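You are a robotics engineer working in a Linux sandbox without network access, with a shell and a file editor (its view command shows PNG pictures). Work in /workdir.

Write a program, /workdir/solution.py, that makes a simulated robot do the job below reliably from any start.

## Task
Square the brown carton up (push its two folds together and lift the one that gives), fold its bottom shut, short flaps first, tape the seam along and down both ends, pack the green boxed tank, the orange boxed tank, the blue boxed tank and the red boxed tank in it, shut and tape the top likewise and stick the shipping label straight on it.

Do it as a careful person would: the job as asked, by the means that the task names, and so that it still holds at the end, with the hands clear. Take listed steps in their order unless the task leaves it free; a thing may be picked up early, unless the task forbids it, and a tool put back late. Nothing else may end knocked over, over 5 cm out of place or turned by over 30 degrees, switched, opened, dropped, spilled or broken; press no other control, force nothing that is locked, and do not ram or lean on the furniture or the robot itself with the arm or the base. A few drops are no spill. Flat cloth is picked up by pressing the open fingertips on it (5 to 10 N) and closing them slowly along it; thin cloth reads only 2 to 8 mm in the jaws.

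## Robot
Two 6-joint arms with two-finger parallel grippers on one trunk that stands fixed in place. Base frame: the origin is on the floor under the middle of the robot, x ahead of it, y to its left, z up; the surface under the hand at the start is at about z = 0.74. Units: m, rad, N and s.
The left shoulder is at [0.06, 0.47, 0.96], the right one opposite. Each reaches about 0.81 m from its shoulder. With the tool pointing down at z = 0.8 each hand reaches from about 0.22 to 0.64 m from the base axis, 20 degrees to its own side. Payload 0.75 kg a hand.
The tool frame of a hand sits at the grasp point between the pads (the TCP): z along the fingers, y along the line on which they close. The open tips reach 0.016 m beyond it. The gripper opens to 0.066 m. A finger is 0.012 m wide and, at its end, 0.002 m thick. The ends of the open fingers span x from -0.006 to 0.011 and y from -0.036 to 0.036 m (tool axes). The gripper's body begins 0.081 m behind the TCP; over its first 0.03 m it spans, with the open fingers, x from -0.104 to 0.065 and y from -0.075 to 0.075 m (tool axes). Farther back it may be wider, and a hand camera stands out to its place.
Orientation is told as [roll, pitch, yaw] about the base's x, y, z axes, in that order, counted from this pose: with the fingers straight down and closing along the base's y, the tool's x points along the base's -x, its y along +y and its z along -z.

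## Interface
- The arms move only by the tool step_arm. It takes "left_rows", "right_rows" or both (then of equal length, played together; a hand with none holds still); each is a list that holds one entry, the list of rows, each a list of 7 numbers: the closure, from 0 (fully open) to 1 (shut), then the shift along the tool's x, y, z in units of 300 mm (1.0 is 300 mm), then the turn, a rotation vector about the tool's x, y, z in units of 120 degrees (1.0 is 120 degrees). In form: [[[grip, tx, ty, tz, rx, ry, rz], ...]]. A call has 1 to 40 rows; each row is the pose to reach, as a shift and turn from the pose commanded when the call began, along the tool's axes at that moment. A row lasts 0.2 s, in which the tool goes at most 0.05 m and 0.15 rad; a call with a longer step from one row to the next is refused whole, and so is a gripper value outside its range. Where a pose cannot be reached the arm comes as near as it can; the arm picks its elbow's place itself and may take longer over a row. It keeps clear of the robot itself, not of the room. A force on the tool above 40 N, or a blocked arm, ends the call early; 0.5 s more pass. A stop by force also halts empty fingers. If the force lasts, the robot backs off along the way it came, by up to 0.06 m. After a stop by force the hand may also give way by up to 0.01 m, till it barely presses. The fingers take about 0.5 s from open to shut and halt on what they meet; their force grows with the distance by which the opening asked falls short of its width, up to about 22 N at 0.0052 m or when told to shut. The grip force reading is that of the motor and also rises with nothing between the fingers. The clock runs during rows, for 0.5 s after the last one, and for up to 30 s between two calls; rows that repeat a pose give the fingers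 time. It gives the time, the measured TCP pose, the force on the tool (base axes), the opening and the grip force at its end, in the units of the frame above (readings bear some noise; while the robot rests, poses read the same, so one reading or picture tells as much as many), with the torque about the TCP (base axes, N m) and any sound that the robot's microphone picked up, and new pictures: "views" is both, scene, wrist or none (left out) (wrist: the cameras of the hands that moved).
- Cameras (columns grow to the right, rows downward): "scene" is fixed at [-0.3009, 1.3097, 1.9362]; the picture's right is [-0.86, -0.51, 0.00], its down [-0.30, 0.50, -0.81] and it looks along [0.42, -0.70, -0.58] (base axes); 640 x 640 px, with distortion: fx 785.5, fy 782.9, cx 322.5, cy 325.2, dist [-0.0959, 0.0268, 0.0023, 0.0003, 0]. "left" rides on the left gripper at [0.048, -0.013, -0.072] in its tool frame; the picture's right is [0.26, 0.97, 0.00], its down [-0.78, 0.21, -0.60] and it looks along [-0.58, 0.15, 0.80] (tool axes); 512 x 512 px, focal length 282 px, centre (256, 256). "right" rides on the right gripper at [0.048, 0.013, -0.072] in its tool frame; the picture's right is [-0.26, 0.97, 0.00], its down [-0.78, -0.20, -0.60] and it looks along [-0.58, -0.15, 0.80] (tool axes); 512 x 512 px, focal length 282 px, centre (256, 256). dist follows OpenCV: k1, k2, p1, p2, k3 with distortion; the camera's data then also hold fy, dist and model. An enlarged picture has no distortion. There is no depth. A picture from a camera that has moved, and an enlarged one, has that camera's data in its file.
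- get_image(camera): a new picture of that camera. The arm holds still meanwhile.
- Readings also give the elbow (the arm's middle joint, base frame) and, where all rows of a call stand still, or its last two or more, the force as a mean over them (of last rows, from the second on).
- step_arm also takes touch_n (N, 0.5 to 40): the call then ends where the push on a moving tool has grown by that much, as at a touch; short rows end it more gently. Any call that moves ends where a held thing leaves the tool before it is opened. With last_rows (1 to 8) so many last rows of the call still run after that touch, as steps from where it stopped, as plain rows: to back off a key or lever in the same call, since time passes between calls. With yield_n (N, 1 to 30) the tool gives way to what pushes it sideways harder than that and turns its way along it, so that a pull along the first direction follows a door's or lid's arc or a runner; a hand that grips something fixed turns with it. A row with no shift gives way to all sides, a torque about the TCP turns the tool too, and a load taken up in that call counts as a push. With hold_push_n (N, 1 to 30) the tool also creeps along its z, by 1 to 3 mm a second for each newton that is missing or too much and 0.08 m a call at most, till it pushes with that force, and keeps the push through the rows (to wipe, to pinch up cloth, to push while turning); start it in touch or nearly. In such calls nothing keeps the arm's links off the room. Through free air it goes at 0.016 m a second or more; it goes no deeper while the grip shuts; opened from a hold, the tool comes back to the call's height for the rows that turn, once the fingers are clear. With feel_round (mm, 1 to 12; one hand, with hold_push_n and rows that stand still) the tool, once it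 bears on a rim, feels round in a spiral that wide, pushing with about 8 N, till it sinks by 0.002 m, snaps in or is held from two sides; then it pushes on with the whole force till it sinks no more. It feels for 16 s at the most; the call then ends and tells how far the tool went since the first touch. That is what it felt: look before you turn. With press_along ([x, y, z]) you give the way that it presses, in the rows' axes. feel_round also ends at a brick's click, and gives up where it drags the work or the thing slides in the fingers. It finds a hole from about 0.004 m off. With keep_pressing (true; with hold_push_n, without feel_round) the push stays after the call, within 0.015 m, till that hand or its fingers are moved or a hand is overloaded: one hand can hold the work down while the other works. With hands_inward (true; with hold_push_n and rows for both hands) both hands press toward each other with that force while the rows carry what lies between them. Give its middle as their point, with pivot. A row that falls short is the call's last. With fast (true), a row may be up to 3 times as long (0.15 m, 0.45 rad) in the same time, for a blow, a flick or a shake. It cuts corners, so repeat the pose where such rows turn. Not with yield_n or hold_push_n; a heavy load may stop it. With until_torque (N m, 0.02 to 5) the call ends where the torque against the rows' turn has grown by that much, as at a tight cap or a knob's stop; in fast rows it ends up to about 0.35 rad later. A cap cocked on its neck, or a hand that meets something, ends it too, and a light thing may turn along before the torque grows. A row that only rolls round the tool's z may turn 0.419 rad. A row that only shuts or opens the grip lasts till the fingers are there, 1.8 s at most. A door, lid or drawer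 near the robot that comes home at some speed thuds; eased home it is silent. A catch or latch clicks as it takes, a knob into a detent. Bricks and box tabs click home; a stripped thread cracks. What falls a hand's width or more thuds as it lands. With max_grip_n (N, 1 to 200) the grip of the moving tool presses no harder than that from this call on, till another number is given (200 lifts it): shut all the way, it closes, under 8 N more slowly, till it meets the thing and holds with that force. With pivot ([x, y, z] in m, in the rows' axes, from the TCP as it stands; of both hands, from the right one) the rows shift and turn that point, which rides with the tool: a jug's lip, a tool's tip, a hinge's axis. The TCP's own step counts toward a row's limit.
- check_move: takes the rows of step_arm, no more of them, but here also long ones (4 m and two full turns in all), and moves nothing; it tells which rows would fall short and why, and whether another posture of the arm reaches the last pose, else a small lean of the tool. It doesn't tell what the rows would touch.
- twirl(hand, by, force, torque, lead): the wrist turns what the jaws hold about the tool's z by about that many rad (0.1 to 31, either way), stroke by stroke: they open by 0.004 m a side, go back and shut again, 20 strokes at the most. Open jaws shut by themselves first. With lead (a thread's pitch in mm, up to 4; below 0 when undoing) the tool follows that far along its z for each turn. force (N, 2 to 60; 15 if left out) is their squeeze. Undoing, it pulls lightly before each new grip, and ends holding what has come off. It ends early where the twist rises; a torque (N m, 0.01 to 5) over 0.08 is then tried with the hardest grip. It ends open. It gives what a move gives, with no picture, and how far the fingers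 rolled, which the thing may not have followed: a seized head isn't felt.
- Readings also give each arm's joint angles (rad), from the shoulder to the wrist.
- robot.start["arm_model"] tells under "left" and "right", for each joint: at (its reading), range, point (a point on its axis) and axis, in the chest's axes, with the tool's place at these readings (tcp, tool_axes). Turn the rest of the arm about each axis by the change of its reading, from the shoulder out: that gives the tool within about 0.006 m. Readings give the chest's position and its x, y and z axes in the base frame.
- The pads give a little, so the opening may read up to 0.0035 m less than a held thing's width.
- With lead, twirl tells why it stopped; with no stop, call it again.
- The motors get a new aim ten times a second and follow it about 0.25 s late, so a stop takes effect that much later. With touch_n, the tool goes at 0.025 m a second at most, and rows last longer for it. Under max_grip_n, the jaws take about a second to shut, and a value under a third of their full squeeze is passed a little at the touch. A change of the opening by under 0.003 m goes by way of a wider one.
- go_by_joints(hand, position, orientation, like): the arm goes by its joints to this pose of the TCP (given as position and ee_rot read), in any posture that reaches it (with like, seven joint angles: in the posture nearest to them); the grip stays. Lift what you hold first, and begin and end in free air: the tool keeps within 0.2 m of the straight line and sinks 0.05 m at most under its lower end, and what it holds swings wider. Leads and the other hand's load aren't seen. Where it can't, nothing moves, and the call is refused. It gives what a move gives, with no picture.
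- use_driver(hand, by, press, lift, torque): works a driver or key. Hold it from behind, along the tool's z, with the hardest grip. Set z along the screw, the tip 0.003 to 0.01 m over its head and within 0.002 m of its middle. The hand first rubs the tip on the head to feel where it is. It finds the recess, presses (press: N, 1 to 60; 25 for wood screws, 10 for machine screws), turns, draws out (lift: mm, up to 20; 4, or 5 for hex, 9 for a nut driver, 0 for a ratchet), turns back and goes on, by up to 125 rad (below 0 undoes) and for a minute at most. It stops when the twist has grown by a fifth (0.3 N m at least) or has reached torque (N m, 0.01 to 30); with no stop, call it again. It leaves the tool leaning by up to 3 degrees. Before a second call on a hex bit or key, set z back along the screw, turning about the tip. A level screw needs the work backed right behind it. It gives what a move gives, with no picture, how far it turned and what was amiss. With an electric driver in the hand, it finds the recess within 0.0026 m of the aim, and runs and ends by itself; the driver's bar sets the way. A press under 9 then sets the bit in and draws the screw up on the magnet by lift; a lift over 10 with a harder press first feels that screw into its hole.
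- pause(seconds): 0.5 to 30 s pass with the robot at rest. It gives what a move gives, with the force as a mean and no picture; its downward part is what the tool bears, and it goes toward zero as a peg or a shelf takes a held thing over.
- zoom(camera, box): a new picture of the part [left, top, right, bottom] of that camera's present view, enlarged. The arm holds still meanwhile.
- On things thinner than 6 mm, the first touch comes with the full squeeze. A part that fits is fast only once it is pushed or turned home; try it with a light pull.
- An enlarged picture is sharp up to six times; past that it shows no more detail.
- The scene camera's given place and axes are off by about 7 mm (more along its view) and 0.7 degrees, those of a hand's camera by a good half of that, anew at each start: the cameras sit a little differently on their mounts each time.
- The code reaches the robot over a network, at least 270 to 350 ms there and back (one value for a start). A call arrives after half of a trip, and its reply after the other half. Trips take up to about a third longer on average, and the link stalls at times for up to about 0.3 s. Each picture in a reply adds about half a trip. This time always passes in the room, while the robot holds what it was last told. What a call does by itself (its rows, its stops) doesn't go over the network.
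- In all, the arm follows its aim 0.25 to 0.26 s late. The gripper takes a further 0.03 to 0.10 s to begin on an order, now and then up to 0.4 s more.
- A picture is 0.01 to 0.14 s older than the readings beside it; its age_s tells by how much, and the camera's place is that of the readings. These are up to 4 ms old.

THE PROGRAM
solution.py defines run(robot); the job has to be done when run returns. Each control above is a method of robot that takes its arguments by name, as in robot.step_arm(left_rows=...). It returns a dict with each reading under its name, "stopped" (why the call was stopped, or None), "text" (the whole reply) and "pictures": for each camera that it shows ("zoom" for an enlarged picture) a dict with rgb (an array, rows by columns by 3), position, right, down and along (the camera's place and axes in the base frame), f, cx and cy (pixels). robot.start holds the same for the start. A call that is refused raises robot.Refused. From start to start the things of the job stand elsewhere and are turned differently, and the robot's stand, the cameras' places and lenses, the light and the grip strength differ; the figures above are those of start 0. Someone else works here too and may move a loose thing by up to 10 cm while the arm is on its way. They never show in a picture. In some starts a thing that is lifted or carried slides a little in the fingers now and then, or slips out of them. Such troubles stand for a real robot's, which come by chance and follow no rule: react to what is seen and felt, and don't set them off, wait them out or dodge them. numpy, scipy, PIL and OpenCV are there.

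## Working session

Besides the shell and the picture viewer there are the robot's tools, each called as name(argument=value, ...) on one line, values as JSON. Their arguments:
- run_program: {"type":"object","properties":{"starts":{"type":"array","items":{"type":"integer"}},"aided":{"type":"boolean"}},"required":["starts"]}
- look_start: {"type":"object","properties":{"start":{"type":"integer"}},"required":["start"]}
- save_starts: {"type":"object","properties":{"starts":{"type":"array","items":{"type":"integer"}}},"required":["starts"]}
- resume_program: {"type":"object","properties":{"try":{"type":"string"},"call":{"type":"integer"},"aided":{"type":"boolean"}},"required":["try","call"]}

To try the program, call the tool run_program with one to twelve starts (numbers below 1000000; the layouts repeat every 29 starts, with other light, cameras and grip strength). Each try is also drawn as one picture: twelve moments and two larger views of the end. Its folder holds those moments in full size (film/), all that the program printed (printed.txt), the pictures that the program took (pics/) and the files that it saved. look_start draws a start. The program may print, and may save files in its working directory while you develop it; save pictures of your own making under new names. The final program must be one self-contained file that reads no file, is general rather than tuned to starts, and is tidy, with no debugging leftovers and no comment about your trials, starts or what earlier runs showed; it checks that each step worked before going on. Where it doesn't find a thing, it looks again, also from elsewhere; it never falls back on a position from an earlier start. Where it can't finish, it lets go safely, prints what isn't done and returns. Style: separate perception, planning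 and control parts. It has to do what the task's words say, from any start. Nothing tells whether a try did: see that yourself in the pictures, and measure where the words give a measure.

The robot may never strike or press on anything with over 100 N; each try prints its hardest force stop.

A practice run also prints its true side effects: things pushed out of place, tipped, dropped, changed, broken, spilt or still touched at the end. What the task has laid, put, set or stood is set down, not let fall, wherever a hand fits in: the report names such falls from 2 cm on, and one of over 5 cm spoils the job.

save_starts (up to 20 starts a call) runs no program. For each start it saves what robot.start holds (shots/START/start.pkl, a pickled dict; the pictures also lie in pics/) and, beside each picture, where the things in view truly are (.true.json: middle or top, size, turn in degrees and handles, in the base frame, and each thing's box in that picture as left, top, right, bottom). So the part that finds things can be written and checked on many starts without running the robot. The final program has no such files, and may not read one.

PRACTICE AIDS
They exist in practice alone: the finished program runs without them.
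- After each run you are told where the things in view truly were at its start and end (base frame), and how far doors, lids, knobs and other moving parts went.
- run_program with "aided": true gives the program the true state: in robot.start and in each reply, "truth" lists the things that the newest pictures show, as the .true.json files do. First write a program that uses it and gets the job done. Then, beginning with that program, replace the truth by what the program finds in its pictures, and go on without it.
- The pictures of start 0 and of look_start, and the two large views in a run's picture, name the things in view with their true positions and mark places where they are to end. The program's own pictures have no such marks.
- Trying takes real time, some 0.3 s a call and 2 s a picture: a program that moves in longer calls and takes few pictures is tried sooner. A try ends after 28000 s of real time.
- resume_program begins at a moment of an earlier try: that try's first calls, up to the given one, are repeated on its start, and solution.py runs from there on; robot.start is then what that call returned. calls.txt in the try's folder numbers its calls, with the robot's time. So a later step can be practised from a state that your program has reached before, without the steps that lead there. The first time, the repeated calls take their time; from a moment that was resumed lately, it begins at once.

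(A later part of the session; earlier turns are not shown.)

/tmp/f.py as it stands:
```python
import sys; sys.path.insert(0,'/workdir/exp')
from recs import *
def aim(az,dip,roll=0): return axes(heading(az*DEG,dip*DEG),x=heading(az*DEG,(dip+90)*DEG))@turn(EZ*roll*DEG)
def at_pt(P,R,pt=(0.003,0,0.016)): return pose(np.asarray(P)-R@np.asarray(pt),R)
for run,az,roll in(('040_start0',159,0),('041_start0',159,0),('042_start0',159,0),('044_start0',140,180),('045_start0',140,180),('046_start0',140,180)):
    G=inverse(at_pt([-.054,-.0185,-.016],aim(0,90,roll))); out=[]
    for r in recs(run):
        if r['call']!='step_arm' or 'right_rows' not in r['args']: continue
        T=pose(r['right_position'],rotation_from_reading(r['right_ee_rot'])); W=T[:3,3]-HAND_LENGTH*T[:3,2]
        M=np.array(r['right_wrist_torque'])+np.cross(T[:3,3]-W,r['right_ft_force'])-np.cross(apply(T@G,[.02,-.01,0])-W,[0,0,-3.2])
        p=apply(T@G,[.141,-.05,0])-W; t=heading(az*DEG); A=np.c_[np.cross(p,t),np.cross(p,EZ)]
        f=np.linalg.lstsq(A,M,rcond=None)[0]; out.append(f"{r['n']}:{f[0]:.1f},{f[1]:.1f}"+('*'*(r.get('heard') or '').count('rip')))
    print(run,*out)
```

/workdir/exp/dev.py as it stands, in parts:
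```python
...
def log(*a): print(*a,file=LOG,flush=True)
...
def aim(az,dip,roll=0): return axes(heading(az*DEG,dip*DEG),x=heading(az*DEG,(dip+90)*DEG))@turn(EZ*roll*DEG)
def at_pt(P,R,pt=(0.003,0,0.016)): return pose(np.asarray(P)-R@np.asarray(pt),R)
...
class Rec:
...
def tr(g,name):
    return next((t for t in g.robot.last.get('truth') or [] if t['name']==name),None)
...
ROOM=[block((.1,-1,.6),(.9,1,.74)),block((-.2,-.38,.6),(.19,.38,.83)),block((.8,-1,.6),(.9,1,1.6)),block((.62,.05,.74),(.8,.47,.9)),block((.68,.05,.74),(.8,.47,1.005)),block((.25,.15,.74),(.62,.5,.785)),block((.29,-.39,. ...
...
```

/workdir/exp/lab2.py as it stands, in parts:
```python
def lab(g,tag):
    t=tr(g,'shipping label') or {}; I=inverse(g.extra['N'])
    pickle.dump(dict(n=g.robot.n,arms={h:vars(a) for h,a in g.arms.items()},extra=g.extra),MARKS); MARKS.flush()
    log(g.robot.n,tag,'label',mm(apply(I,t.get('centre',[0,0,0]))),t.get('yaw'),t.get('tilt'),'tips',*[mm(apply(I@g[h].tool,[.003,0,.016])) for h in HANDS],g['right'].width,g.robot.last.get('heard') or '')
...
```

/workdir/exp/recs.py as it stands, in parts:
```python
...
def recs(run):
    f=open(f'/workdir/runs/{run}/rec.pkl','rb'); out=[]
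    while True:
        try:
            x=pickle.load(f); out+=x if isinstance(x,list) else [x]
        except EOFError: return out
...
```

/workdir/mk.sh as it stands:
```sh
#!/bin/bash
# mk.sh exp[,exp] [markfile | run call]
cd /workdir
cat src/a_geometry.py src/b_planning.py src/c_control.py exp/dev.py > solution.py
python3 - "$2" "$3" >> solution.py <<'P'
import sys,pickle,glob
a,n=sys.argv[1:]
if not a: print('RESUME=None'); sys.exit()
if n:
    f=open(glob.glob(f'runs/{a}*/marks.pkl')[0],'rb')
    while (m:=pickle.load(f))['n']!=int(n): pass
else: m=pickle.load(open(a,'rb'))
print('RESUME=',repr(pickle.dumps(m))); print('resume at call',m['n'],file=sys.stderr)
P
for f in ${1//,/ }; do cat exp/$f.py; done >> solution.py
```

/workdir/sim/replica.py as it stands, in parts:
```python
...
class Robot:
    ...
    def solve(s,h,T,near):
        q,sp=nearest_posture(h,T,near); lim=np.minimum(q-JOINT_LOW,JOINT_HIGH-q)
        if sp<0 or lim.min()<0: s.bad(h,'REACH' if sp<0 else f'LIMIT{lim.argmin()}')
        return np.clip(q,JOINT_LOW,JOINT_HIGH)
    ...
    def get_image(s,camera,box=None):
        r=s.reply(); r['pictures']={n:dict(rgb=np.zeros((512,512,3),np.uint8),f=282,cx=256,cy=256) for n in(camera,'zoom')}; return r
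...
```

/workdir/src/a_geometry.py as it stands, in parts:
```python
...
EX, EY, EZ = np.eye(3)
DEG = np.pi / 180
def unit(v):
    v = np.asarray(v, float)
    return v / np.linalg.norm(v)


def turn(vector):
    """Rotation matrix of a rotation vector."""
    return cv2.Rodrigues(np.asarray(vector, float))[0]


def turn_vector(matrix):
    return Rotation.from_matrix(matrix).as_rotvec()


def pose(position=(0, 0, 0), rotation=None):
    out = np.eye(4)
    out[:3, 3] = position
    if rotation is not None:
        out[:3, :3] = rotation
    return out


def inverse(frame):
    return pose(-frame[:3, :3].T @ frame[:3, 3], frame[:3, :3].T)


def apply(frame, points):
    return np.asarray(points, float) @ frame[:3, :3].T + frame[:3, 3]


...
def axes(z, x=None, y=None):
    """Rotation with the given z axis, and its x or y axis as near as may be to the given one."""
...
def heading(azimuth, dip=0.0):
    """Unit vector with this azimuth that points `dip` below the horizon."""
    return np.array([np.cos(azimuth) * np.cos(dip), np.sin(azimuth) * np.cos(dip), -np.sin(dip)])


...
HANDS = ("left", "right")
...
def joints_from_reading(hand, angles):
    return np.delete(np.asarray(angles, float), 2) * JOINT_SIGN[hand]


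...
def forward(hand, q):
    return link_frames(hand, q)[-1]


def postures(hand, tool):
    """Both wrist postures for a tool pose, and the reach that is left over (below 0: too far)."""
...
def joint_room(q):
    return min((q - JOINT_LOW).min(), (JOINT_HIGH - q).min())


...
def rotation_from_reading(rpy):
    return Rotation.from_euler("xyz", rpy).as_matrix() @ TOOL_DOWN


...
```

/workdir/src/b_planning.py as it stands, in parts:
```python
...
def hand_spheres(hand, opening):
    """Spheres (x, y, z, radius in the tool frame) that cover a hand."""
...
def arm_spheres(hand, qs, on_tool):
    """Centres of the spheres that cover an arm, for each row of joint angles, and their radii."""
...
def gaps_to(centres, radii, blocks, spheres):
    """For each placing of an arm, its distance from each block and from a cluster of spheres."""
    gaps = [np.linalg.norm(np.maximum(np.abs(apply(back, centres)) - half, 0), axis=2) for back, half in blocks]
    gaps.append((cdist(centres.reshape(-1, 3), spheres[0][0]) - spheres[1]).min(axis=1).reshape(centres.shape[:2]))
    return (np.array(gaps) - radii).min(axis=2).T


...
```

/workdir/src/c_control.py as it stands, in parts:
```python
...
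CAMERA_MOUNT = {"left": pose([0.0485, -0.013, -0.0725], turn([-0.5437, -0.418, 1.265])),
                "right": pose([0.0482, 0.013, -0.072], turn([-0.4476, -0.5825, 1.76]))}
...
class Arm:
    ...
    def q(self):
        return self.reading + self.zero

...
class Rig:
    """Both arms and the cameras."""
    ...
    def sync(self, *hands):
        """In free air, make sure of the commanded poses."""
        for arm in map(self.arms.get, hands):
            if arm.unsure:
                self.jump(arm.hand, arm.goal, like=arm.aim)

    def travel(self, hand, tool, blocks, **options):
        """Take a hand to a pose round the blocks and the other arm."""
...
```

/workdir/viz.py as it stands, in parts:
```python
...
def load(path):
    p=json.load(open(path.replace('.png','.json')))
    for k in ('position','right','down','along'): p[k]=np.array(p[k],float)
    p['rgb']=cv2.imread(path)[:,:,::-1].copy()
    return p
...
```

View /tmp/m.png

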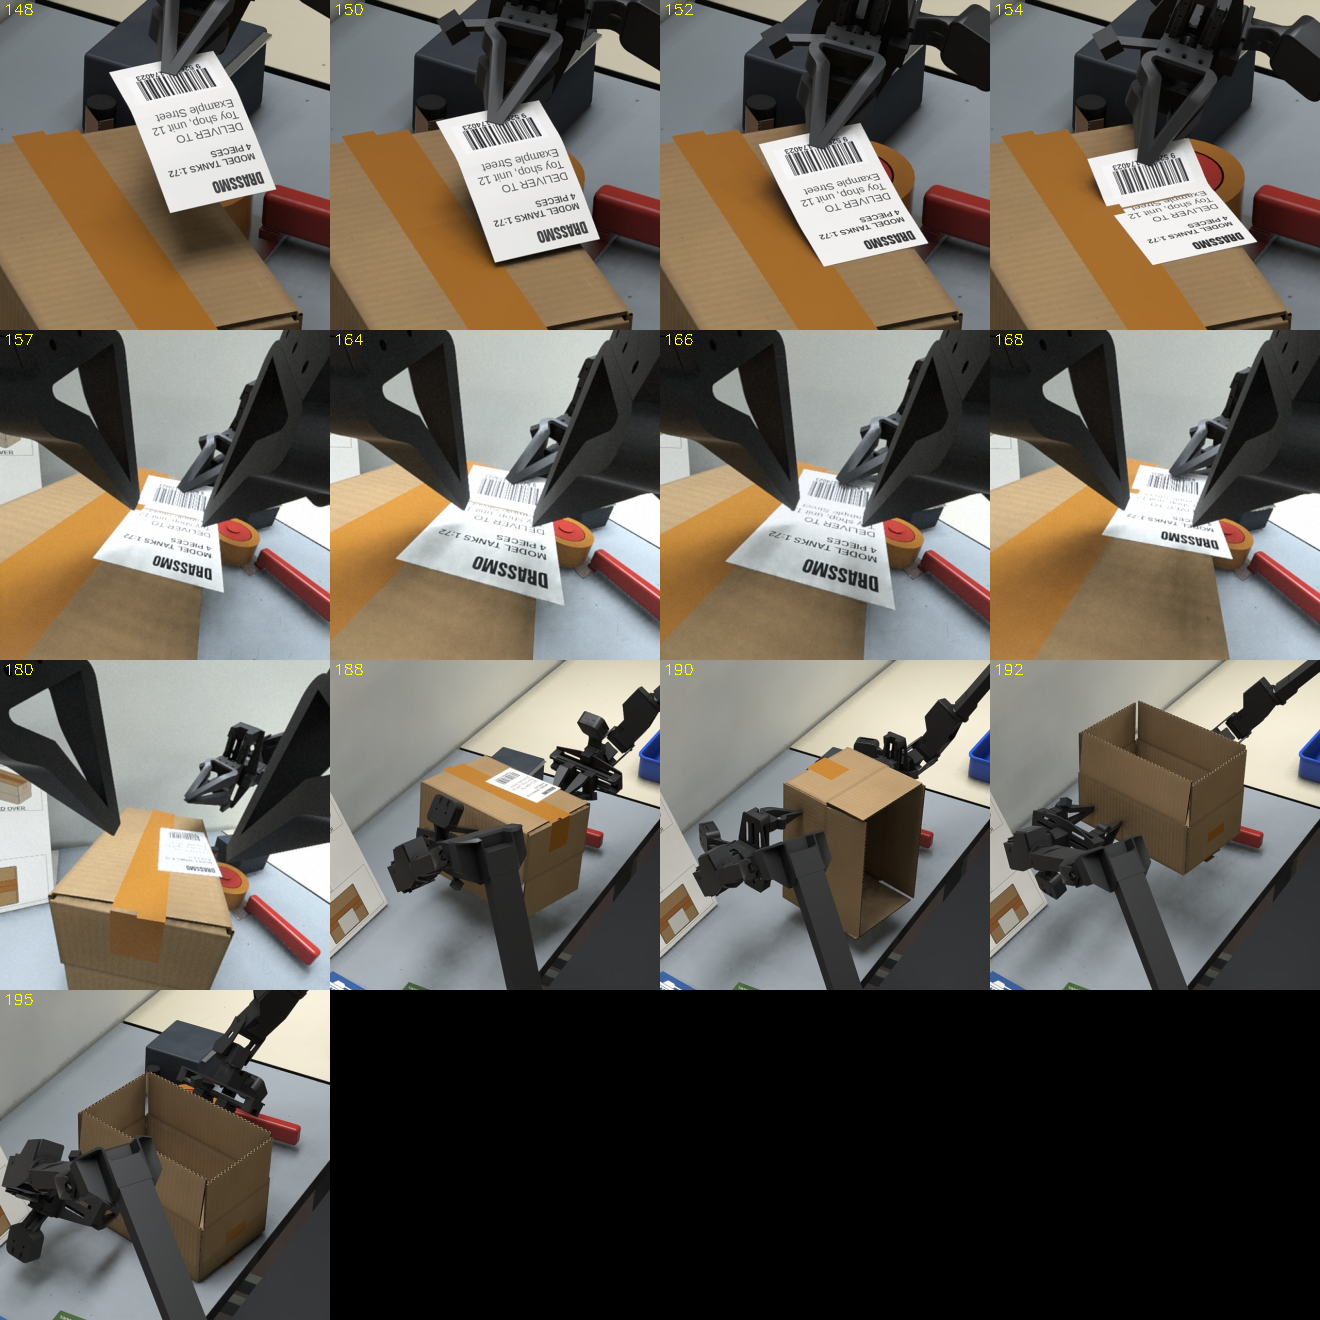

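```bash
cd /workdir && cat exp/calib.py exp/fitkin.py exp/recs.py | cut -c1-240; python3 - <<'E'
import pickle,json
for s in range(10):
    d=pickle.load(open(f'shots/{s}/start.pkl','rb'))
    print(s,{c:{k:(v if not hasattr(v,'round') else v.round(3).tolist()) for k,v in p.items() if k in('f','fy','cx','cy','dist')} for c,p in d['pictures'].items() if c!='scene'},d['left_joint angles'],d['right_joint angles'])
E
```

```text
def run(robot):
    g=Rig(robot)
    T={t['name']:t for t in robot.start['truth']}
    c=T['brown carton']; a=c['yaw']*DEG
    mid=np.array(c['centre'])+0.08*np.array([np.cos(a),np.sin(a),0])
    rng=np.random.default_rng(int(robot.start['left_position'][0]*1e4))
    park={h:pose([0.33,0.45*sg,1.05],TOOL_DOWN) for h,sg in zip(HANDS,(1,-1))}
    for h in HANDS: g.joints(h,park[h])
    scene=g.look('scene')
    g.zoomat('scene',scene,mid,0.6)
    for h,sg in zip(HANDS,(1,-1)):
        n=0
        while n<24:
            az=-sg*rng.uniform(0,100)*DEG; dip=rng.uniform(35,100)*DEG
            z=heading(az,dip); R=axes(z,x=heading(az,dip+np.pi/2))@turn(EZ*rng.uniform(-2.8,2.8))
            along=R@CAMERA_MOUNT[h][:3,2]; down=R@CAMERA_MOUNT[h][:3,1]
            aim=unit(along-0.4*down)
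            if aim[2]>-0.55: continue
            cam=mid+[0,sg*0.05,0]-aim*rng.uniform(0.22,0.42)
            Tn=pose(cam-R@CAMERA_MOUNT[h][:3,3],R)
            q=g.q[h]; ok=True
            for u in np.linspace(0,1,25)[1:]:
                B=blend(g.cmd[h],Tn,u); q2,sp=nearest_posture(h,B,q)
                pts=apply(B,[[-0.14,0,-0.08],[0,0.08,-0.08],[0,-0.08,-0.08],[0.07,0,-0.08],[0,0,0.02]])
                if sp<0.004 or joint_room(q2)<0.1 or abs(q2[4])<0.3 or np.abs(q2-q).max()>0.4 or pts[:,2].min()<0.85 or (pts[:,0]-0.7*(pts[:,2]-0.74)).max()>0.55 or pts[:,0].min()<0.18: ok=False;break
                q=q2
            if not ok: continue
            r=g.move({h:Tn},hold=3)
            g.look(h); n+=1
            log(h,'q',g.q[h],'dq',g.q[h]-nearest_posture(h,g.cmd[h],g.q[h])[0],'dp',g.read[h][:3,3]-Tn[:3,3],r[h+'_ft_force'])
        g.joints(h,park[h])
    log(r['text']); log(g.rec[-2]['text']); log(list(g.rec[-2]))
import sys
sys.path.insert(0,'/workdir/exp')
from fitcal import *
def grav(h,q):
    F=link_frames(h,q)
    ms=[(1,0.79,[0.02,0,0.2]),(2,0.32,[0,0,0.105]),(3,0.41,[0,0,-0.05]),(4,0.115,[0,0,0.045]),(5,0.6,[-0.01,0,0.11])]
    tau=np.zeros(6)
    for l,m,c in ms:
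        p=apply(F[l],c)
        for j in range(l+1): tau[j]+=np.cross(p-F[j][:3,3],[0,0,-9.81*m])@(F[j][:3,:3]@JOINT_AXIS[j])
    return tau
groups={'off':(6,0.03),'cam':(6,[.004]*3+[.007]*3),'f':(1,0.02),'base':(6,[.005]*3+[.02]*3),'flex':(6,[1e-5,.01,.01,.05,.05,.1]),'play':(6,0.01),'len':(3,0.003),'fric':(6,1.0),'tool':(3,0.05),'world':(3,0.05),'arm':(3,0.05)}
def model(h,d,P):
    z=lambda k:P.get(k,np.zeros(groups[k][0]))
    q=d['q']+z('off')+z('flex')*d['tau']+z('play')*np.tanh(d['tau']/0.03)+z('fric')*d['dq']
    F=link_frames(h,q);T=F[-1]; L=z('len')
    T=shifted(T,F[1][:3,:3]@unit(LINK[1])*L[0]+F[2][:3,2]*L[1]+T[:3,2]*L[2])
    T=shifted(about(SHOULDER[h],z('base')[3:])@T,z('base')[:3])
    T=about(T[:3,3],z('world')+F[0][:3,:3]@z('arm'))@T@pose(rotation=turn(z('tool')))
    return T@CAMERA_MOUNT[h]@pose(z('cam')[:3],turn(z('cam')[3:])),282.5*(1+z('f')[0])
def fitk(h,D,names,verbose=True):
    sd=np.concatenate([np.ones(groups[n][0])*groups[n][1] for n in names])
    def un(x):
        x=x*sd;P={};i=0
        for n in names: P[n]=x[i:i+groups[n][0]];i+=groups[n][0]
        return P
    def res(x):
        P=un(x);o=[]
        for d in D:
            C,f=model(h,d,P);p,n,t_=d['obs'];o.append(((proj(C,p[::4],f)[0]-t_[::4])*n[::4]).sum(1))
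        return np.concatenate(o+[x])
    r=least_squares(res,np.zeros(len(sd)))
    print(h,names,'rms',np.sqrt(np.mean(r.fun[:-len(sd)]**2)).round(3))
    if verbose:
        for k,v in un(r.x).items(): print('    ',k,v)
    return un(r.x)
def data(run,h):
    D=[d for d in pickle.load(open(run+'/cal.pkl','rb')) if d['h']==h and d['e']<0.8]
    for d in D:
        d['q']=(d['q']+nearest_posture(h,d['C0']@inverse(CAMERA_MOUNT[h]),d['q'])[0])/2
        d['tau']=grav(h,d['q']); d['dq']=d['q']-nearest_posture(h,d['cmd'],d['q'])[0]
    return D
if __name__=='__main__':
  for h in HANDS:
    D=data(sys.argv[1],h)
    for names in (['off','cam'],['off','cam','f'],['off','cam','f','base'],['off','cam','f','flex','play'],['off','cam','f','world'],['off','cam','f','arm'],list(groups)):
        fitk(h,D,names,len(names)>3)
import pickle,numpy as np
exec(open('/workdir/src/a_geometry.py').read()); exec(open('/workdir/src/b_planning.py').read()); exec(open('/workdir/src/c_control.py').read())
np.set_printoptions(precision=4,suppress=True,linewidth=200)
def recs(run):
    f=open(f'/workdir/runs/{run}/rec.pkl','rb'); out=[]
    while True:
        try:
            x=pickle.load(f); out+=x if isinstance(x,list) else [x]
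        except EOFError: return out
def with_commands(run):
    cmd={h:None for h in HANDS}
    for r in recs(run):
        a=r.get('args',{}); moved=[]
        if 'cmd' in r and 'tag' in r:
            if r.get('stopped'): return
            if r['tag'] in('move','joints'): r['n']=0; yield r,r['cmd'],list(HANDS)
            continue
        if r.get('call')=='go_by_joints':
            cmd[a['hand']]=pose(a['position'],rotation_from_reading(a['orientation'])); moved=[a['hand']]
        elif r.get('call')=='step_arm':
            for h in HANDS:
                if h+'_rows' in a:
                    row=np.array(a[h+'_rows'][0][-1]); moved.append(h)
                    if cmd[h] is not None: cmd[h]=cmd[h]@pose(row[1:4]*.3,turn(row[4:]*120*DEG))
                    if r.get('stopped') or 'hold_push_n' in a: cmd[h]=None
            if 'back' in r['text']: cmd={h:None for h in HANDS}
        yield r,dict(cmd),moved
def cams(run):
    f=open(f'/workdir/runs/{run}/cams.pkl','rb'); out=[]
    while True:
        try: out.append(pickle.load(f))
        except EOFError: return out
def hit(c,u,v,n,d):
    r=c['cam'][:3,:3]@[(u-c['cx'])/c['f'],(v-c['cy'])/c['f'],1]; o=c['cam'][:3,3]
    return o+r*(d-o@n)/(r@n)
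0 {'right': {'f': 282.5, 'cx': 256.0, 'cy': 256.0}, 'left': {'f': 282.5, 'cx': 256.0, 'cy': 256.0}} [0.482, -0.176, 0.0, 1.721, 0.0, 1.618, 0.48] [1.121, 0.822, 0.0, 0.281, 0.002, 2.061, 1.114]
1 {'right': {'f': 282.5, 'cx': 256.0, 'cy': 256.0}, 'left': {'f': 282.5, 'cx': 256.0, 'cy': 256.0}} [0.564, 0.25, 0.0, 1.41, -0.002, 1.503, 0.56] [0.956, 0.513, 0.0, 1.124, -0.002, 1.529, 0.949]
2 {'right': {'f': 282.5, 'cx': 256.0, 'cy': 256.0}, 'left': {'f': 282.5, 'cx': 256.0, 'cy': 256.0}} [0.52, -0.091, 0.0, 1.625, 0.0, 1.628, 0.518] [1.087, 0.483, 0.0, 0.942, 0.002, 1.738, 1.079]
3 {'right': {'f': 282.5, 'cx': 256.0, 'cy': 256.0}, 'left': {'f': 282.5, 'cx': 256.0, 'cy': 256.0}} [0.281, 0.056, 0.0, 1.735, 0.002, 1.37, 0.278] [1.1, 0.543, 0.0, 1.161, 0.002, 1.459, 1.091]
4 {'right': {'f': 282.5, 'cx': 256.0, 'cy': 256.0}, 'left': {'f': 282.5, 'cx': 256.0, 'cy': 256.0}} [0.742, 0.269, 0.0, 1.466, 0.0, 1.431, 0.737] [0.944, 0.466, 0.0, 1.049, 0.0, 1.649, 0.937]
5 {'right': {'f': 282.5, 'cx': 256.0, 'cy': 256.0}, 'left': {'f': 282.5, 'cx': 256.0, 'cy': 256.0}} [0.532, -0.072, 0.0, 1.808, -0.003, 1.422, 0.531] [1.093, 0.524, 0.0, 0.852, 0.0, 1.791, 1.086]
6 {'right': {'f': 282.5, 'cx': 256.0, 'cy': 256.0}, 'left': {'f': 282.5, 'cx': 256.0, 'cy': 256.0}} [0.113, 0.037, 0.0, 1.543, -0.002, 1.581, 0.112] [1.094, 0.531, 0.0, 0.824, 0.0, 1.812, 1.084]
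7 {'right': {'f': 282.5, 'cx': 256.0, 'cy': 256.0}, 'left': {'f': 282.5, 'cx': 256.0, 'cy': 256.0}} [0.518, -0.215, 0.0, 1.813, 0.002, 1.562, 0.517] [0.979, 0.648, 0.0, 0.754, 0.002, 1.765, 0.972]
8 {'right': {'f': 282.5, 'cx': 256.0, 'cy': 256.0}, 'left': {'f': 282.5, 'cx': 256.0, 'cy': 256.0}} [0.518, 0.227, 0.0, 1.468, 0.002, 1.466, 0.517] [0.923, 0.37, 0.0, 1.187, 0.002, 1.607, 0.916]
9 {'right': {'f': 282.5, 'cx': 256.0, 'cy': 256.0}, 'left': {'f': 282.5, 'cx': 256.0, 'cy': 256.0}} [0.272, 0.093, 0.0, 1.414, 0.002, 1.656, 0.272] [1.112, 0.648, 0.0, 0.672, 0.002, 1.847, 1.103]
```

```bash
cd /workdir && cat exp/fitcal.py | cut -c1-220; ls runs/*/cal.pkl; timeout 200 python3 exp/fitkin.py runs/006_start0 | grep -v "^     \(cam\|f \)" ; python3 - <<'E'
import sys; sys.path.insert(0,'exp')
from recs import *
R=recs('051_start0'); r=[r for r in R if r['call']=='get_image'][0]; print(r.keys()); print(r['pics']); print(r['text'][:600]); print([ (k,v) for k,v in R[3].items() if k.startswith('left')])
E
```

```text
import sys,glob,pickle,os
sys.path.insert(0,'/workdir')
exec(open('/workdir/src/a_geometry.py').read())
from viz import load
np.set_printoptions(precision=4,suppress=True,linewidth=200)
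CAMERA_MOUNT = {"left": pose([0.0485, -0.013, -0.0725], turn([-0.5437, -0.418, 1.265])),
                "right": pose([0.0482, 0.013, -0.072], turn([-0.4476, -0.5825, 1.76]))}
t=0.003
def plates(F,wall=2*DEG):
    # F: x along the long wall (to the right fold), y along tube, z up ; origin inner face of front wall
    c=[np.array([-.125,0,0]),np.array([.125,0,0])]; d=0.16*np.array([np.cos(wall),0,np.sin(wall)])
    c+= [c[1]+d,c[0]+d]; out=[]
    for i in range(4):
        a,b=c[i],c[(i+1)%4]; u=unit(b-a); n=np.cross(u,EY); R=np.c_[u,EY,n]; L=np.linalg.norm(b-a); h=0.0505 if i%2==0 else 0.047
        m=(a+b)/2-n*t/2
        out.append((F@pose(m,R),np.array([L/2,h,t/2])))
        for s in (1,-1): out.append((F@pose(m+s*EY*(h+0.04),R),np.array([L/2-0.003,0.04,t/2])))
    return out
def proj(C,P,f=282.5):
    d=(P-C[:3,3])@C[:3,:3]; return 256+f*d[:,:2]/d[:,2:],d[:,2]
SG=np.array([[a,b,c] for a in(-1,1) for b in(-1,1) for c in(-1,1)])
def hit(pl,o,D):
    h=np.zeros(len(D),bool)
    for T,half in pl:
        lo=(o-T[:3,3])@T[:3,:3]; ld=D@T[:3,:3]; ld[np.abs(ld)<1e-9]=1e-9
        a,b=(-half-lo)/ld,(half-lo)/ld
        h|=np.minimum(a,b).max(1)<np.maximum(a,b).min(1)
    return h
def outline(pl,C):
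    P=[];U=[]
    for T,half in pl:
        o=(C[:3,3]-T[:3,3])@T[:3,:3]
        for k in (0,1):
            i,j=[m for m in range(3) if m!=k]
            for si in(-1,1):
                for sj in(-1,1):
                    if (si*o[i]>half[i])==(sj*o[j]>half[j]): continue
                    s=np.arange(-half[k]+0.006,half[k]-0.005,0.006); p=np.zeros((len(s),3)); p[:,k]=s;p[:,i]=si*half[i];p[:,j]=sj*half[j]
                    n=np.cross(np.eye(3)[k],p-o); n/=np.linalg.norm(n,axis=1)[:,None]; n*=np.sign(n[:,i]*si+n[:,j]*sj)[:,None]
                    P.append(apply(T,p));U.append(n@T[:3,:3].T)
    P=np.vstack(P);U=np.vstack(U)
    k=~hit(pl,C[:3,3],P+0.0003*U-C[:3,3])&~hit(pl,C[:3,3],P+0.008*U-C[:3,3])
    return P[k],U[k]
def fit(pic,pl,C0,show=None):
    im=cv2.GaussianBlur(pic['rgb'].astype(np.float32),(0,0),0.8)
    C=C0.copy()
    for rng in (40,20,8,4,3):
        P,U=outline(pl,C); uv,z=proj(C,P); k=(z>0.03)&(uv.min(1)>2)&(uv.max(1)<510); P,U,uv=P[k],U[k],uv[k]
        n=(U@C[:3,:3])[:,:2]; n/=np.linalg.norm(n,axis=1)[:,None]
        s=np.arange(-rng-3,rng+3.1,0.5); g=(uv[:,None]+s[None,:,None]*n[:,None]-0.5).astype(np.float32)
        c=cv2.remap(im,g[...,0],g[...,1],cv2.INTER_LINEAR)
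        y=(c[...,0]-c[...,2])/(c[...,0]+c[...,2]+10); v=c.sum(2)
        a,b=slice(0,-12),slice(12,None)
        ok=(y[:,a]>0.13)&(y[:,b]<0.03)&(v[:,b]>330)&(v[:,a]>250)
        sc=np.where(ok,(c[...,0]-c[...,2])[:,5:-7]-(c[...,0]-c[...,2])[:,7:-5],0); j=sc.argmax(1); k=sc.max(1)>8
        tgt=(uv+s[6:-6][j][:,None]*n)[k];P,n=P[k],n[k]
        def res(x): return np.r_[((proj(C0@pose(x[:3],turn(x[3:])),P)[0]-tgt)*n).sum(1),x[:3]/0.03,x[3:]/0.1]
        r=least_squares(res,np.zeros(6),loss='soft_l1',f_scale=rng/8); C=C0@pose(r.x[:3],turn(r.x[3:]))
    if show is not None:
        o=pic['rgb'][:,:,::-1].copy()
        for u in proj(C,outline(pl,C)[0])[0]: cv2.circle(o,(int(u[0]),int(u[1])),1,(0,0,255),-1)
        show.append(o)
    return C,np.sqrt(np.mean(r.fun[:-6]**2)),(P,n,tgt),np.sqrt(np.diag(np.linalg.inv(r.jac.T@r.jac)))
if __name__=='__main__':
  for run in sys.argv[1:]:
    R=[r for r in pickle.load(open(run+'/rec.pkl','rb'))]
    c=[t_ for t_ in R[0]['truth'] if t_['name']=='brown carton'][0]
    pl=plates(pose(np.r_[c['centre'][:2],0.7433],turn(EZ*c['yaw']*DEG)))
    files={h:sorted(glob.glob(run+f'/pics/*_{h}.png'))[1:] for h in HANDS}
    data=[];show=[]
    for a,b in zip(R,R[1:]):
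        if b['tag']=='look' and b['pics'][0] in HANDS:
            h=b['pics'][0]; pic=load(files[h].pop(0))
            C0=pose(pic['position'],Rotation.from_matrix(np.c_[pic['right'],pic['down'],pic['along']]).as_matrix())
            C,e,obs,sd=fit(pic,pl,C0,show)
            M=inverse(CAMERA_MOUNT[h]); q=joints_from_reading(h,a[h+'_joint angles']); Rz=turn(EZ*q[0])
            print(h,q,'dp',1000*Rz.T@((C@M)[:3,3]-(C0@M)[:3,3]),'dr',Rz.T@turn_vector(C[:3,:3]@C0[:3,:3].T)/DEG,round(e,2),len(obs[0]),round(sd[:3].max()*1000,1))
            data.append(dict(h=h,q=q,C0=C0,C=C,obs=obs,cmd=a['cmd'][h],e=e))
    pickle.dump(data,open(run+'/cal.pkl','wb'))
    cv2.imwrite('/tmp/m.png',np.hstack([show[1],show[7],show[-3]]))
runs/006_start0/cal.pkl
left ['off', 'cam'] rms 0.733
left ['off', 'cam', 'f'] rms 0.733
left ['off', 'cam', 'f', 'base'] rms 0.57
     off [ 0.0068 -0.0168  0.0109 -0.0237  0.024   0.009 ]
     base [0.0068 0.0012 0.002  0.0014 0.0107 0.003 ]
left ['off', 'cam', 'f', 'flex', 'play'] rms 0.68
     off [ 0.0169 -0.0013  0.     -0.0235  0.0218  0.0147]
     flex [-0.     -0.0007  0.0008 -0.0022 -0.0028  0.0757]
     play [-0.     -0.0002  0.     -0.0001  0.0033 -0.0042]
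left ['off', 'cam', 'f', 'world'] rms 0.673
     off [ 0.0187 -0.0131  0.0086 -0.0222  0.0218  0.0146]
     world [-0.0024  0.0049 -0.0024]
left ['off', 'cam', 'f', 'arm'] rms 0.675
     off [ 0.0184 -0.0139  0.0094 -0.0216  0.0212  0.0127]
     arm [-0.0049  0.0019 -0.0039]
left ['off', 'cam', 'f', 'base', 'flex', 'play', 'len', 'fric', 'tool', 'world', 'arm'] rms 0.531
     off [ 0.0122 -0.0079  0.0008 -0.0287  0.0258  0.0016]
     base [ 0.0062 -0.0024  0.0008 -0.0064  0.0102  0.0054]
     flex [ 0.      0.0001  0.0029 -0.0057 -0.0071  0.0736]
     play [ 0.     -0.0009  0.0001 -0.0002  0.001  -0.0016]
     len [-0.0012 -0.0003 -0.0006]
     fric [ 0.0157  0.0048  0.0014 -0.0896 -0.0239 -0.0908]
     tool [-0.0051 -0.0002  0.0045]
     world [ 0.0142  0.0013 -0.0059]
     arm [ 0.001  -0.0149 -0.0059]
right ['off', 'cam'] rms 0.631
right ['off', 'cam', 'f'] rms 0.629
right ['off', 'cam', 'f', 'base'] rms 0.474
     off [-0.003  -0.0034  0.0033  0.0203  0.0196  0.0317]
     base [ 0.0058 -0.0033 -0.0005  0.0045  0.0042 -0.0013]
right ['off', 'cam', 'f', 'flex', 'play'] rms 0.601
     off [-0.0128 -0.0039  0.005   0.02    0.0192  0.0248]
     flex [-0.     -0.0002 -0.0008 -0.0008  0.0024 -0.1204]
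     play [-0.     -0.0004  0.0006  0.0008 -0.0004  0.0027]
right ['off', 'cam', 'f', 'world'] rms 0.548
     off [-0.015  -0.0032  0.0024  0.0181  0.0186  0.023 ]
     world [0.0057 0.0034 0.0009]
right ['off', 'cam', 'f', 'arm'] rms 0.544
     off [-0.0153 -0.0057  0.0052  0.0202  0.0184  0.0277]
     arm [ 0.0023 -0.0039  0.0066]
right ['off', 'cam', 'f', 'base', 'flex', 'play', 'len', 'fric', 'tool', 'world', 'arm'] rms 0.433
     off [-0.0046 -0.0044  0.0068  0.0221  0.0198  0.0089]
     base [ 0.0083  0.0006 -0.0034  0.0106 -0.0002 -0.002 ]
     flex [-0.      0.0007  0.0002 -0.0055 -0.0011 -0.0759]
     play [-0.     -0.0005  0.0008  0.0005 -0.0002  0.0033]
     len [-0.0025 -0.0015  0.0003]
     fric [-0.0025 -0.0131 -0.0211  0.0327 -0.0172 -0.0892]
     tool [-0.0017  0.0057  0.0248]
     world [-0.0086  0.0052  0.0018]
     arm [-0.0006 -0.0095  0.0018]
dict_keys(['stopped', 'text', 'taken', 'truth', 'n', 'call', 'args', 'wall', 'pics'])
{'left': {'position': array([ 0.2815, -0.0198,  1.0089]), 'right': array([ 0.4422,  0.8884, -0.1233]), 'down': array([ 0.4001, -0.0724,  0.9136]), 'along': array([ 0.8027, -0.4534, -0.3874]), 'f': 282.5, 'cx': 256.0, 'cy': 256.0, 'age_s': 0.024}}
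taken
[('left_position', [0.6099, 0.5629, 1.0215]), ('left_ee_rot', [0.021, -0.276, 0.166]), ('left_ft_force', [2.9, 0.2, -0.8]), ('left_wrist_torque', [-0.03, 0.04, -0.02]), ('left_width', 0.0656), ('left_grasp_force', 0.0), ('left_joint angles', [-0.159, 0.538, 0.0, 0.946, -0.024, 1.384, 0.01]), ('left_elbow', [0.2621, 0.502, 1.187])]
```

```bash
cd /workdir && cat > /tmp/mt.py <<'E'
import sys; sys.path.insert(0,'exp')
from recs import *
ims=[]
for s in range(10):
    d=pickle.load(open(f'shots/{s}/start.pkl','rb')); o=[]
    for h in HANDS:
        p=d['pictures'][h]; C=pose(p['position'],np.c_[p['right'],p['down'],p['along']]); T=pose(d[h+'_position'],rotation_from_reading(d[h+'_ee_rot']))
        E=inverse(CAMERA_MOUNT[h])@inverse(T)@C; o+=[(E[:3,3]*1000).round(1),(turn_vector(E[:3,:3])*1000).round(1),(1000*(forward(h,joints_from_reading(h,d[h+'_joint angles']))-T)[:3,3]).round(1)]
        ims.append(cv2.resize(p['rgb'][::-1,::-1,::-1],(300,300),interpolation=cv2.INTER_AREA))
    if s<4: print(*o)
cv2.imwrite('/tmp/m.png',np.vstack([np.hstack(ims[k::2][j:j+5]) for j in(0,5) for k in(0,1)]))
E
python3 /tmp/mt.py
```

```text
[-0.2  0.  -0.3] [1.2 0.2 0.5] [ 0.2 -0.3 -0. ] [-0.4  0.3  0.3] [ 0.5 -1.2 -0.3] [-0.2 -0.   0.5]
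[-0.5 -0.3 -0.5] [1.6 0.4 1.4] [-0.1 -0.3 -0.1] [-0.3  0.2  0.2] [ 2.4 -0.4  1.4] [-0.3 -0.4  0.3]
[-0.3  0.3 -0. ] [-1.5 -0.3 -0.4] [-0.2  0.   0.3] [ 0.4 -0.2  0.4] [-1.1 -0.4 -0.2] [-0.1  0.4  0.5]
[ 0.9 -0.4  0. ] [-0.6  0.5 -0.7] [-0.1 -0.4 -0.1] [-0.6 -0.3 -0. ] [ 0.3  0.8 -0.5] [-0.1  0.1  0.4]
```

View /tmp/m.png

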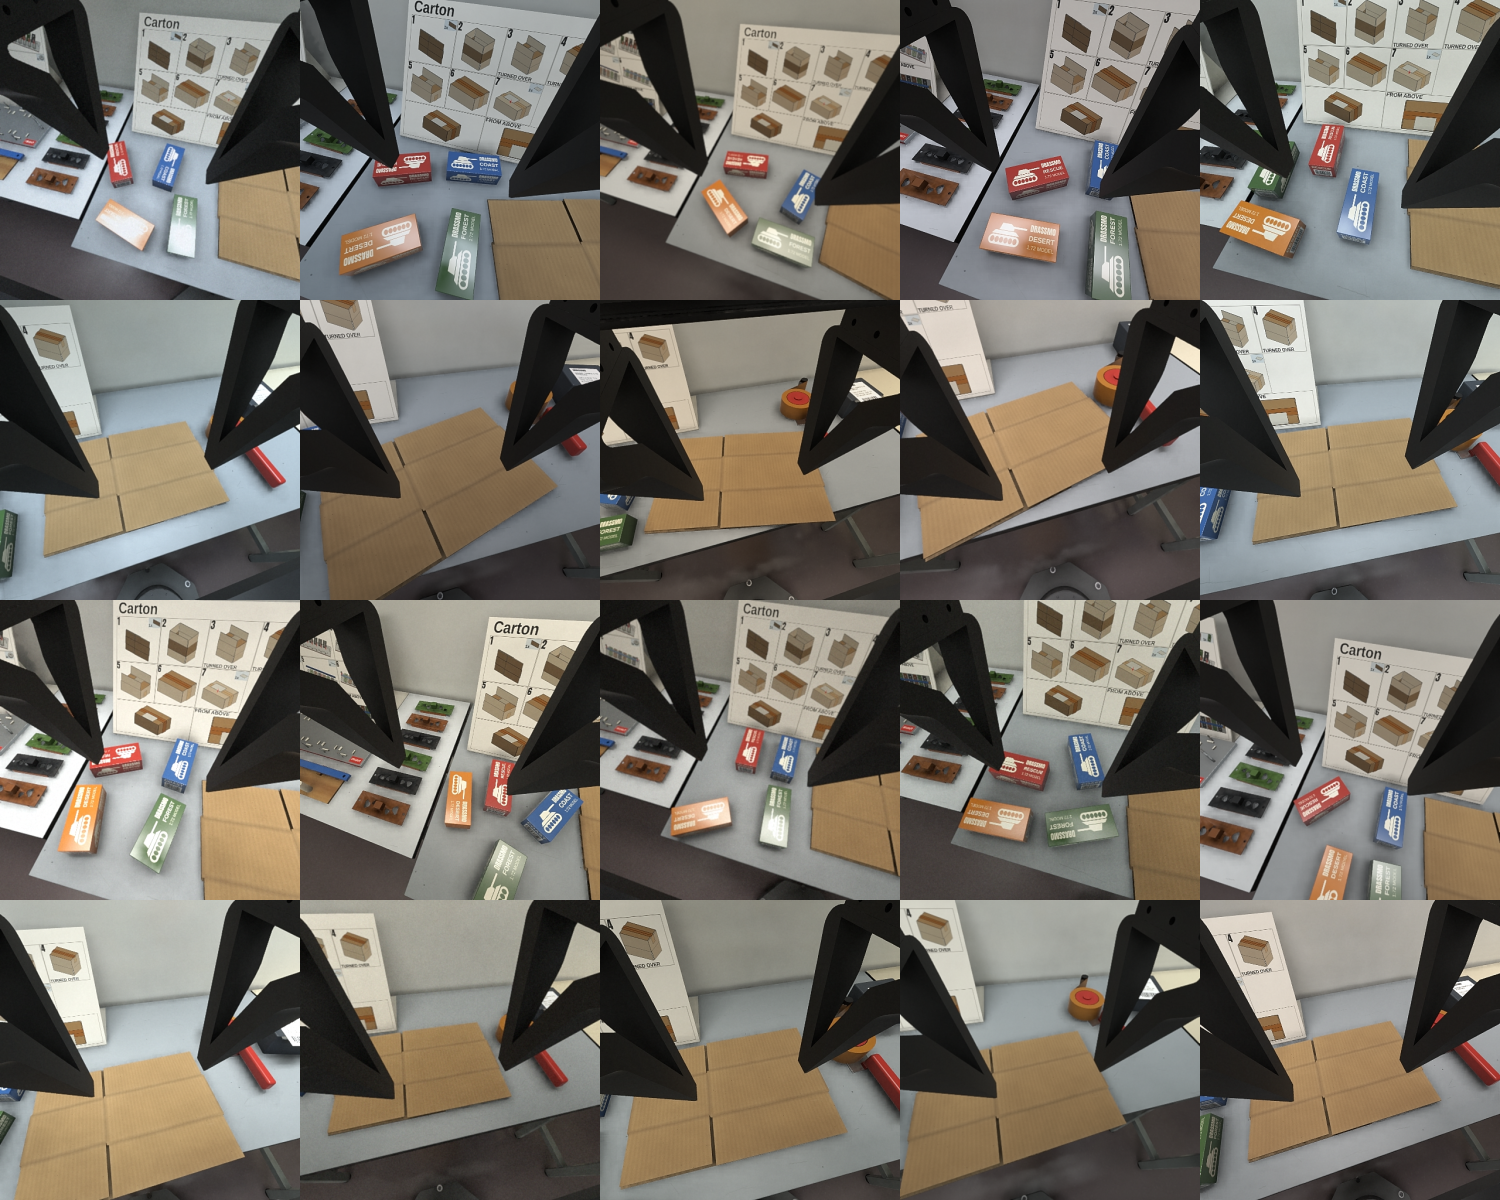

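```bash
cd /workdir && cat > /tmp/des.py <<'E'
import sys; sys.path.insert(0,'exp')
from recs import *
exec(''.join(l for l in open('exp/dev.py') if l.startswith(('def aim','def at_pt','ROOM='))))
SIDE={'left':1,'right':-1}
def view_pose(h,target,az,dip,dist,spin=0,px=(0,-.3)):
    m=CAMERA_MOUNT[h]; ray=unit(m[:3,:3]@[*px,1]); R=aim(az,dip,spin)@axes(ray,x=EX).T
    return pose(np.asarray(target)-dist*heading(az*DEG,dip*DEG)-R@m[:3,3],R)
mid=np.array([.44,-.03,.745])
OUT=np.array([[x,y,0] for x in(-.13,.13) for y in np.arange(-.2,.2,.01)]+[[x,y,0] for y in(-.205,.205) for x in np.arange(-.125,.13,.01)]); TAN=np.array([EY]*80+[EX]*52)
def cam(h,q,x): return forward(h,q+x[:6])@CAMERA_MOUNT[h]@pose(x[6:9],turn(x[9:12]))
def jac(f,n): f0=f(np.zeros(n)); return np.array([(f(e*1e-6)-f0)/1e-6 for e in np.eye(n)]).T
def pr(C,P): d=apply(inverse(C),P); return 282*d[:,:2]/d[:,2:]
def info(h,q):
    C=cam(h,q,np.zeros(12)); uv=pr(C,OUT+mid); d=(OUT+mid-C[:3,3])@forward(h,q)[:3,:3]; e=CAMERA_MOUNT[h][:3,3]+d/np.maximum(-d[:,:1],1e-3)*.04
    k=(np.abs(uv).max(1)<250)&(apply(inverse(C),OUT+mid)[:,2]>0)&((e[:,2]>.02)|(np.abs(e[:,1])<.02))
    if k.sum()<85: return None
    t=pr(C,OUT+mid+TAN*1e-3)-uv; n=(t[:,::-1]*[1,-1]/np.linalg.norm(t,axis=1)[:,None])[k]
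    J=jac(lambda x:(pr(cam(h,q,x)@pose(x[16:19],turn(x[19:])),apply(pose(mid+x[12:15],turn(EZ*x[15])),OUT[k]))*n).sum(1),22)/.8
    H=J.T@J; H[16:,16:]+=np.diag(1/np.r_[[.0007]*3,[.002]*3]**2); return H[:16,:16]-H[:16,16:]@np.linalg.solve(H[16:,16:],H[16:,:16])
rng=np.random.default_rng(1); cand={}
for h in HANDS:
    cand[h]=[]; s=SIDE[h]
    while len(cand[h])<250:
        v=(int(-s*rng.choice(range(-20,131,10))),int(rng.choice(range(40,91,10))),float(rng.choice([.25,.3,.35,.4])),int(rng.choice(range(-180,180,30))))
        ok=True
        for dm in([.05,-.08,0],[-.08,.045,0],[.05,.03,0],[0,0,0]):
            (q,_),sp=postures(h,view_pose(h,mid+dm,*v)); c,r=arm_spheres(h,[q],hand_spheres(h,.066))
            ok&=sp>.012 and joint_room(q)>.2 and q[4]>.45 and gaps_to(c,r,ROOM,(c+9,r)).min()>.04
        if ok and (H:=info(h,q)) is not None: cand[h].append((v,q,H))
N=pose([.41,-.045,0],turn(EZ*50*DEG))
W={'left':[at_pt([.44,.2,.74],aim(-90,72,180)),at_pt([.4,.12,.9],aim(-90,15,-90)),N@at_pt([0,.085,.92],aim(-90,60)),N@at_pt([.05,.05,.99],aim(190,10,180)),at_pt([.45,.35,.77],aim(0,90))],'right':[at_pt([.44,-.22,.74],aim(90,80,0)),at_pt([.4,-.18,.9],aim(90,15,90)),N@at_pt([0,0,.9],aim(0,78)),at_pt([.42,-.35,.76],aim(0,56,170)),at_pt([.52,-.45,.815],aim(-35,20,-90)),N@at_pt([0,-.2,1],aim(60,20,90)),N@at_pt([0,.2,1],aim(-40,20,-90))]}
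WJ={h:np.vstack([jac(lambda x:forward(h,postures(h,T)[0][0]+x)[:3,3],6) for T in W[h]]) for h in HANDS}
H0=np.zeros((28,28)); ix={'left':np.r_[0:12,24:28],'right':np.r_[12:28]}
for h in HANDS:
    J=jac(lambda x:pr(CAMERA_MOUNT[h]@pose(x[6:9],turn(x[9:12])),[[0,.033,.016],[0,-.033,.016]]).ravel(),16)/1.5
    H0[np.ix_(ix[h],ix[h])]+=J.T@J+np.diag(1/np.r_[[.02]*6,[.005]*3,[.006]*3,1,1,.004,1]**2)
def cov(S):
    H=H0.copy()
    for h in HANDS:
        for k in S[h]: H[np.ix_(ix[h],ix[h])]+=cand[h][k][2]
    C=np.linalg.inv(H); return np.concatenate([np.diag(WJ[h]@C[np.ix_(ix[h][:6],ix[h][:6])]@WJ[h].T) for h in HANDS])
for n in(3,4,5,6,8):
    S={h:list(range(n)) for h in HANDS}
    for it in range(3):
        for h in HANDS:
            for i in range(n): S[h][i]=min((k for k in range(250) if k not in S[h] or k==S[h][i]),key=lambda k:cov({**S,h:S[h][:i]+[k]+S[h][i+1:]}).sum())
    print(n,np.sqrt(cov(S).reshape(-1,3).sum(1)).round(4)*1000)
    if n in(5,6):
        for h in HANDS:
            for k in sorted(S[h],key=lambda k:cand[h][k][1][5]): print('  ',h,cand[h][k][0],(cand[h][k][1]/DEG).round())
E
time python3 /tmp/des.py
```

```text
3 [1.4 1.4 1.5 1.6 1.4 1.6 1.5 1.7 1.5 1.5 1.7 1.7]
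4 [1.3 1.2 1.4 1.4 1.2 1.2 1.2 1.4 1.2 1.2 1.4 1.4]
5 [1.1 1.1 1.2 1.2 1.1 1.1 1.1 1.2 1.1 1.1 1.3 1.3]
   left (-110, 50, 0.35, 120) [ -24.   23.   93.  -56.   50. -129.]
   left (-50, 40, 0.4, 90) [-74.  -4. 130.  64.  39.   9.]
   left (-50, 40, 0.4, -90) [ -36.   -7.  143. -103.   31.   22.]
   left (-10, 40, 0.4, 150) [-96.  37.  81.  63.  88.  37.]
   left (-90, 40, 0.4, -30) [-19.  26.  81. -39.  79.  56.]
   right (10, 40, 0.4, -150) [ 97.  28.  99. -63.  85. -30.]
   right (60, 40, 0.4, 90) [ 11.  -2. 137.  77.  56. -21.]
   right (40, 40, 0.4, -150) [ 87.  -4. 148. -97.  54. -18.]
   right (-10, 40, 0.35, -30) [ 79.  37.  65. -31.  84.  67.]
   right (120, 40, 0.4, -90) [  9.  32.  76.  50.  74. 153.]
6 [1.  1.  1.1 1.1 1.  1.  1.  1.2 1.  1.  1.2 1.2]
   left (-110, 50, 0.35, 120) [ -24.   23.   93.  -56.   50. -129.]
   left (0, 40, 0.35, 0) [-79.  29.  79.  33.  64. -90.]
   left (-100, 40, 0.4, 150) [-10.  22. 108. -80.  62. -78.]
   left (-50, 40, 0.4, 90) [-74.  -4. 130.  64.  39.   9.]
   left (-50, 40, 0.4, -60) [-37.  -7. 134. -68.  30.  15.]
   left (-10, 40, 0.4, 150) [-96.  37.  81.  63.  88.  37.]
   right (50, 40, 0.35, 90) [ 26.   0. 144. 104.  39. -33.]
   right (10, 40, 0.4, -150) [ 97.  28.  99. -63.  85. -30.]
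   right (40, 40, 0.4, -150) [ 87.  -4. 148. -97.  54. -18.]
   right (100, 40, 0.35, 120) [ 8. 44. 75. 60. 92.  5.]
   right (-20, 40, 0.4, 30) [ 86.  31.  72. -39.  75. 141.]
   right (120, 40, 0.4, -90) [  9.  32.  76.  50.  74. 153.]
8 [0.9 0.9 1.  1.  0.8 0.9 0.9 1.  0.9 0.9 1.  1. ]
real	0m12.643s
user	0m12.610s
sys	0m0.073s
```

```bash
cd /workdir && ls runs/051_start0/pics | head -40 | tr '\n' ' '; df -h . | tail -1; du -sh runs; cat runs/051_start0/pics/*_left.json | head -c 600; free -g | head -2
```

```text
174_zoom.json 174_zoom.png 196_zoom.json 196_zoom.png 198_zoom.json 198_zoom.png 200_zoom.json 200_zoom.png 202_zoom.json 202_zoom.png 205_left.json 205_left.png 213_left.json 213_left.png 215_left.json 215_left.png 217_left.json 217_left.png 230_left.json 230_left.png 239_zoom.json 239_zoom.png 241_zoom.json 241_zoom.png 243_zoom.json 243_zoom.png 247_zoom.json 247_zoom.png /dev/vda        252G  1.8G   80G   3% /
401M	runs
{"position": [0.2815, -0.0198, 1.0089], "right": [0.4422, 0.8884, -0.1233], "down": [0.4001, -0.0724, 0.9136], "along": [0.8027, -0.4534, -0.3874], "f": 282.5, "cx": 256.0, "cy": 256.0, "age_s": 0.024}{"position": [0.295, -0.0315, 0.9923], "right": [0.4406, 0.8883, -0.1298], "down": [0.3996, -0.0646, 0.9144], "along": [0.8039, -0.4549, -0.3834], "f": 282.5, "cx": 256.0, "cy": 256.0, "age_s": 0.032}{"position": [0.2954, -0.0316, 0.9931], "right": [0.4405, 0.8881, -0.1312], "down": [0.3987, -0.0627, 0.9149], "along": [0.8044, -0.4554, -0.3816], "f": 282.5, "cx": 256.0, "cy": 256.0, "age_s": 0.01               total        used        free      shared  buff/cache   available
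Mem:               3           0           3           0           0           3
```

```bash
cd /workdir && cat > exp/survey.py <<'E'
SIDE={'left':1,'right':-1}
def view(h,target,az,dip,dist,spin=0):
    m=CAMERA_MOUNT[h]; R=aim(az,dip,spin)@axes(m[:3,:3]@[0,-.3,1],x=EX).T
    return pose(np.asarray(target)-dist*heading(az*DEG,dip*DEG)-R@m[:3,3],R)
def vantage(h,target,az,dip,dist,spin):
    rng=np.random.default_rng(0)
    for k in range(300):
        T=view(h,target,*(np.array([az,dip,dist,spin])+rng.normal(size=4)*[20,8,.04,25]*k/100)); (q,_),sp=postures(h,T); c,r=arm_spheres(h,[q],hand_spheres(h,.066))
        if sp>.015 and joint_room(q)>.15 and q[4]>.4 and gaps_to(c,r,ROOM,(c+9,r)).min()>.03: return T
META=open('meta.pkl','wb')
def snap(g,h,tag,target,*v):
    g.travel(h,vantage(h,target,*v),ROOM,speed=.24,spin=.72,rest=1)
    if 'LOCAL' in globals(): return
    r=g.robot.get_image(camera=h)
    pickle.dump(dict(tag=tag,h=h,reading=g[h].reading,width=g[h].width,truth=r['truth'],**{k:v for k,v in r['pictures'][h].items() if k!='rgb'}),META); META.flush()
def park(g,h): g.travel(h,forward(h,np.array([10*SIDE[h],-20,100,0,90,0])*DEG),ROOM)
def run(robot):
  g=Rig(Rec(robot))
  try:
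    c=tr(g,'brown carton'); mid=np.array(c['centre'])+.08*heading(c['yaw']*DEG); g.sync(*HANDS); park(g,'right')
    for h in HANDS:
        s=-SIDE[h]
        for az,dip,dist,spin in((120,45,.38,-100),(-10,40,.37,0),(10,40,.4,-150),(40,40,.4,-130),(55,40,.4,90),(100,40,.36,90)): snap(g,h,'cal',mid,s*az,dip,dist,s*spin)
        if h=='left':
            snap(g,h,'tanks',[.45,.32,.76],0,50,.4,0); T=[t for t in g.robot.last['truth'] if t['name']=='boxed tank']
            for t in T[:2]: snap(g,h,'tank',t['centre'],-20,55,.22,0)
        else:
            snap(g,h,'tools',[.53,-.42,.78],0,60,.4,0); gun=tr(g,'red tape gun'); lab=tr(g,'shipping label')
            snap(g,h,'gun',gun['centre'],20,65,.24,0); snap(g,h,'label',lab['centre'],0,60,.18,0)
        park(g,h)
  except Exception: log(traceback.format_exc(limit=-2))
E
./mk.sh survey && for s in 0 4 5; do ./loc.py $s; done
```

```text
CONTACTS
MOVED
sim 76s wall 6s
CONTACTS
MOVED
sim 76s wall 6s
CONTACTS
MOVED
sim 76s wall 6s
```

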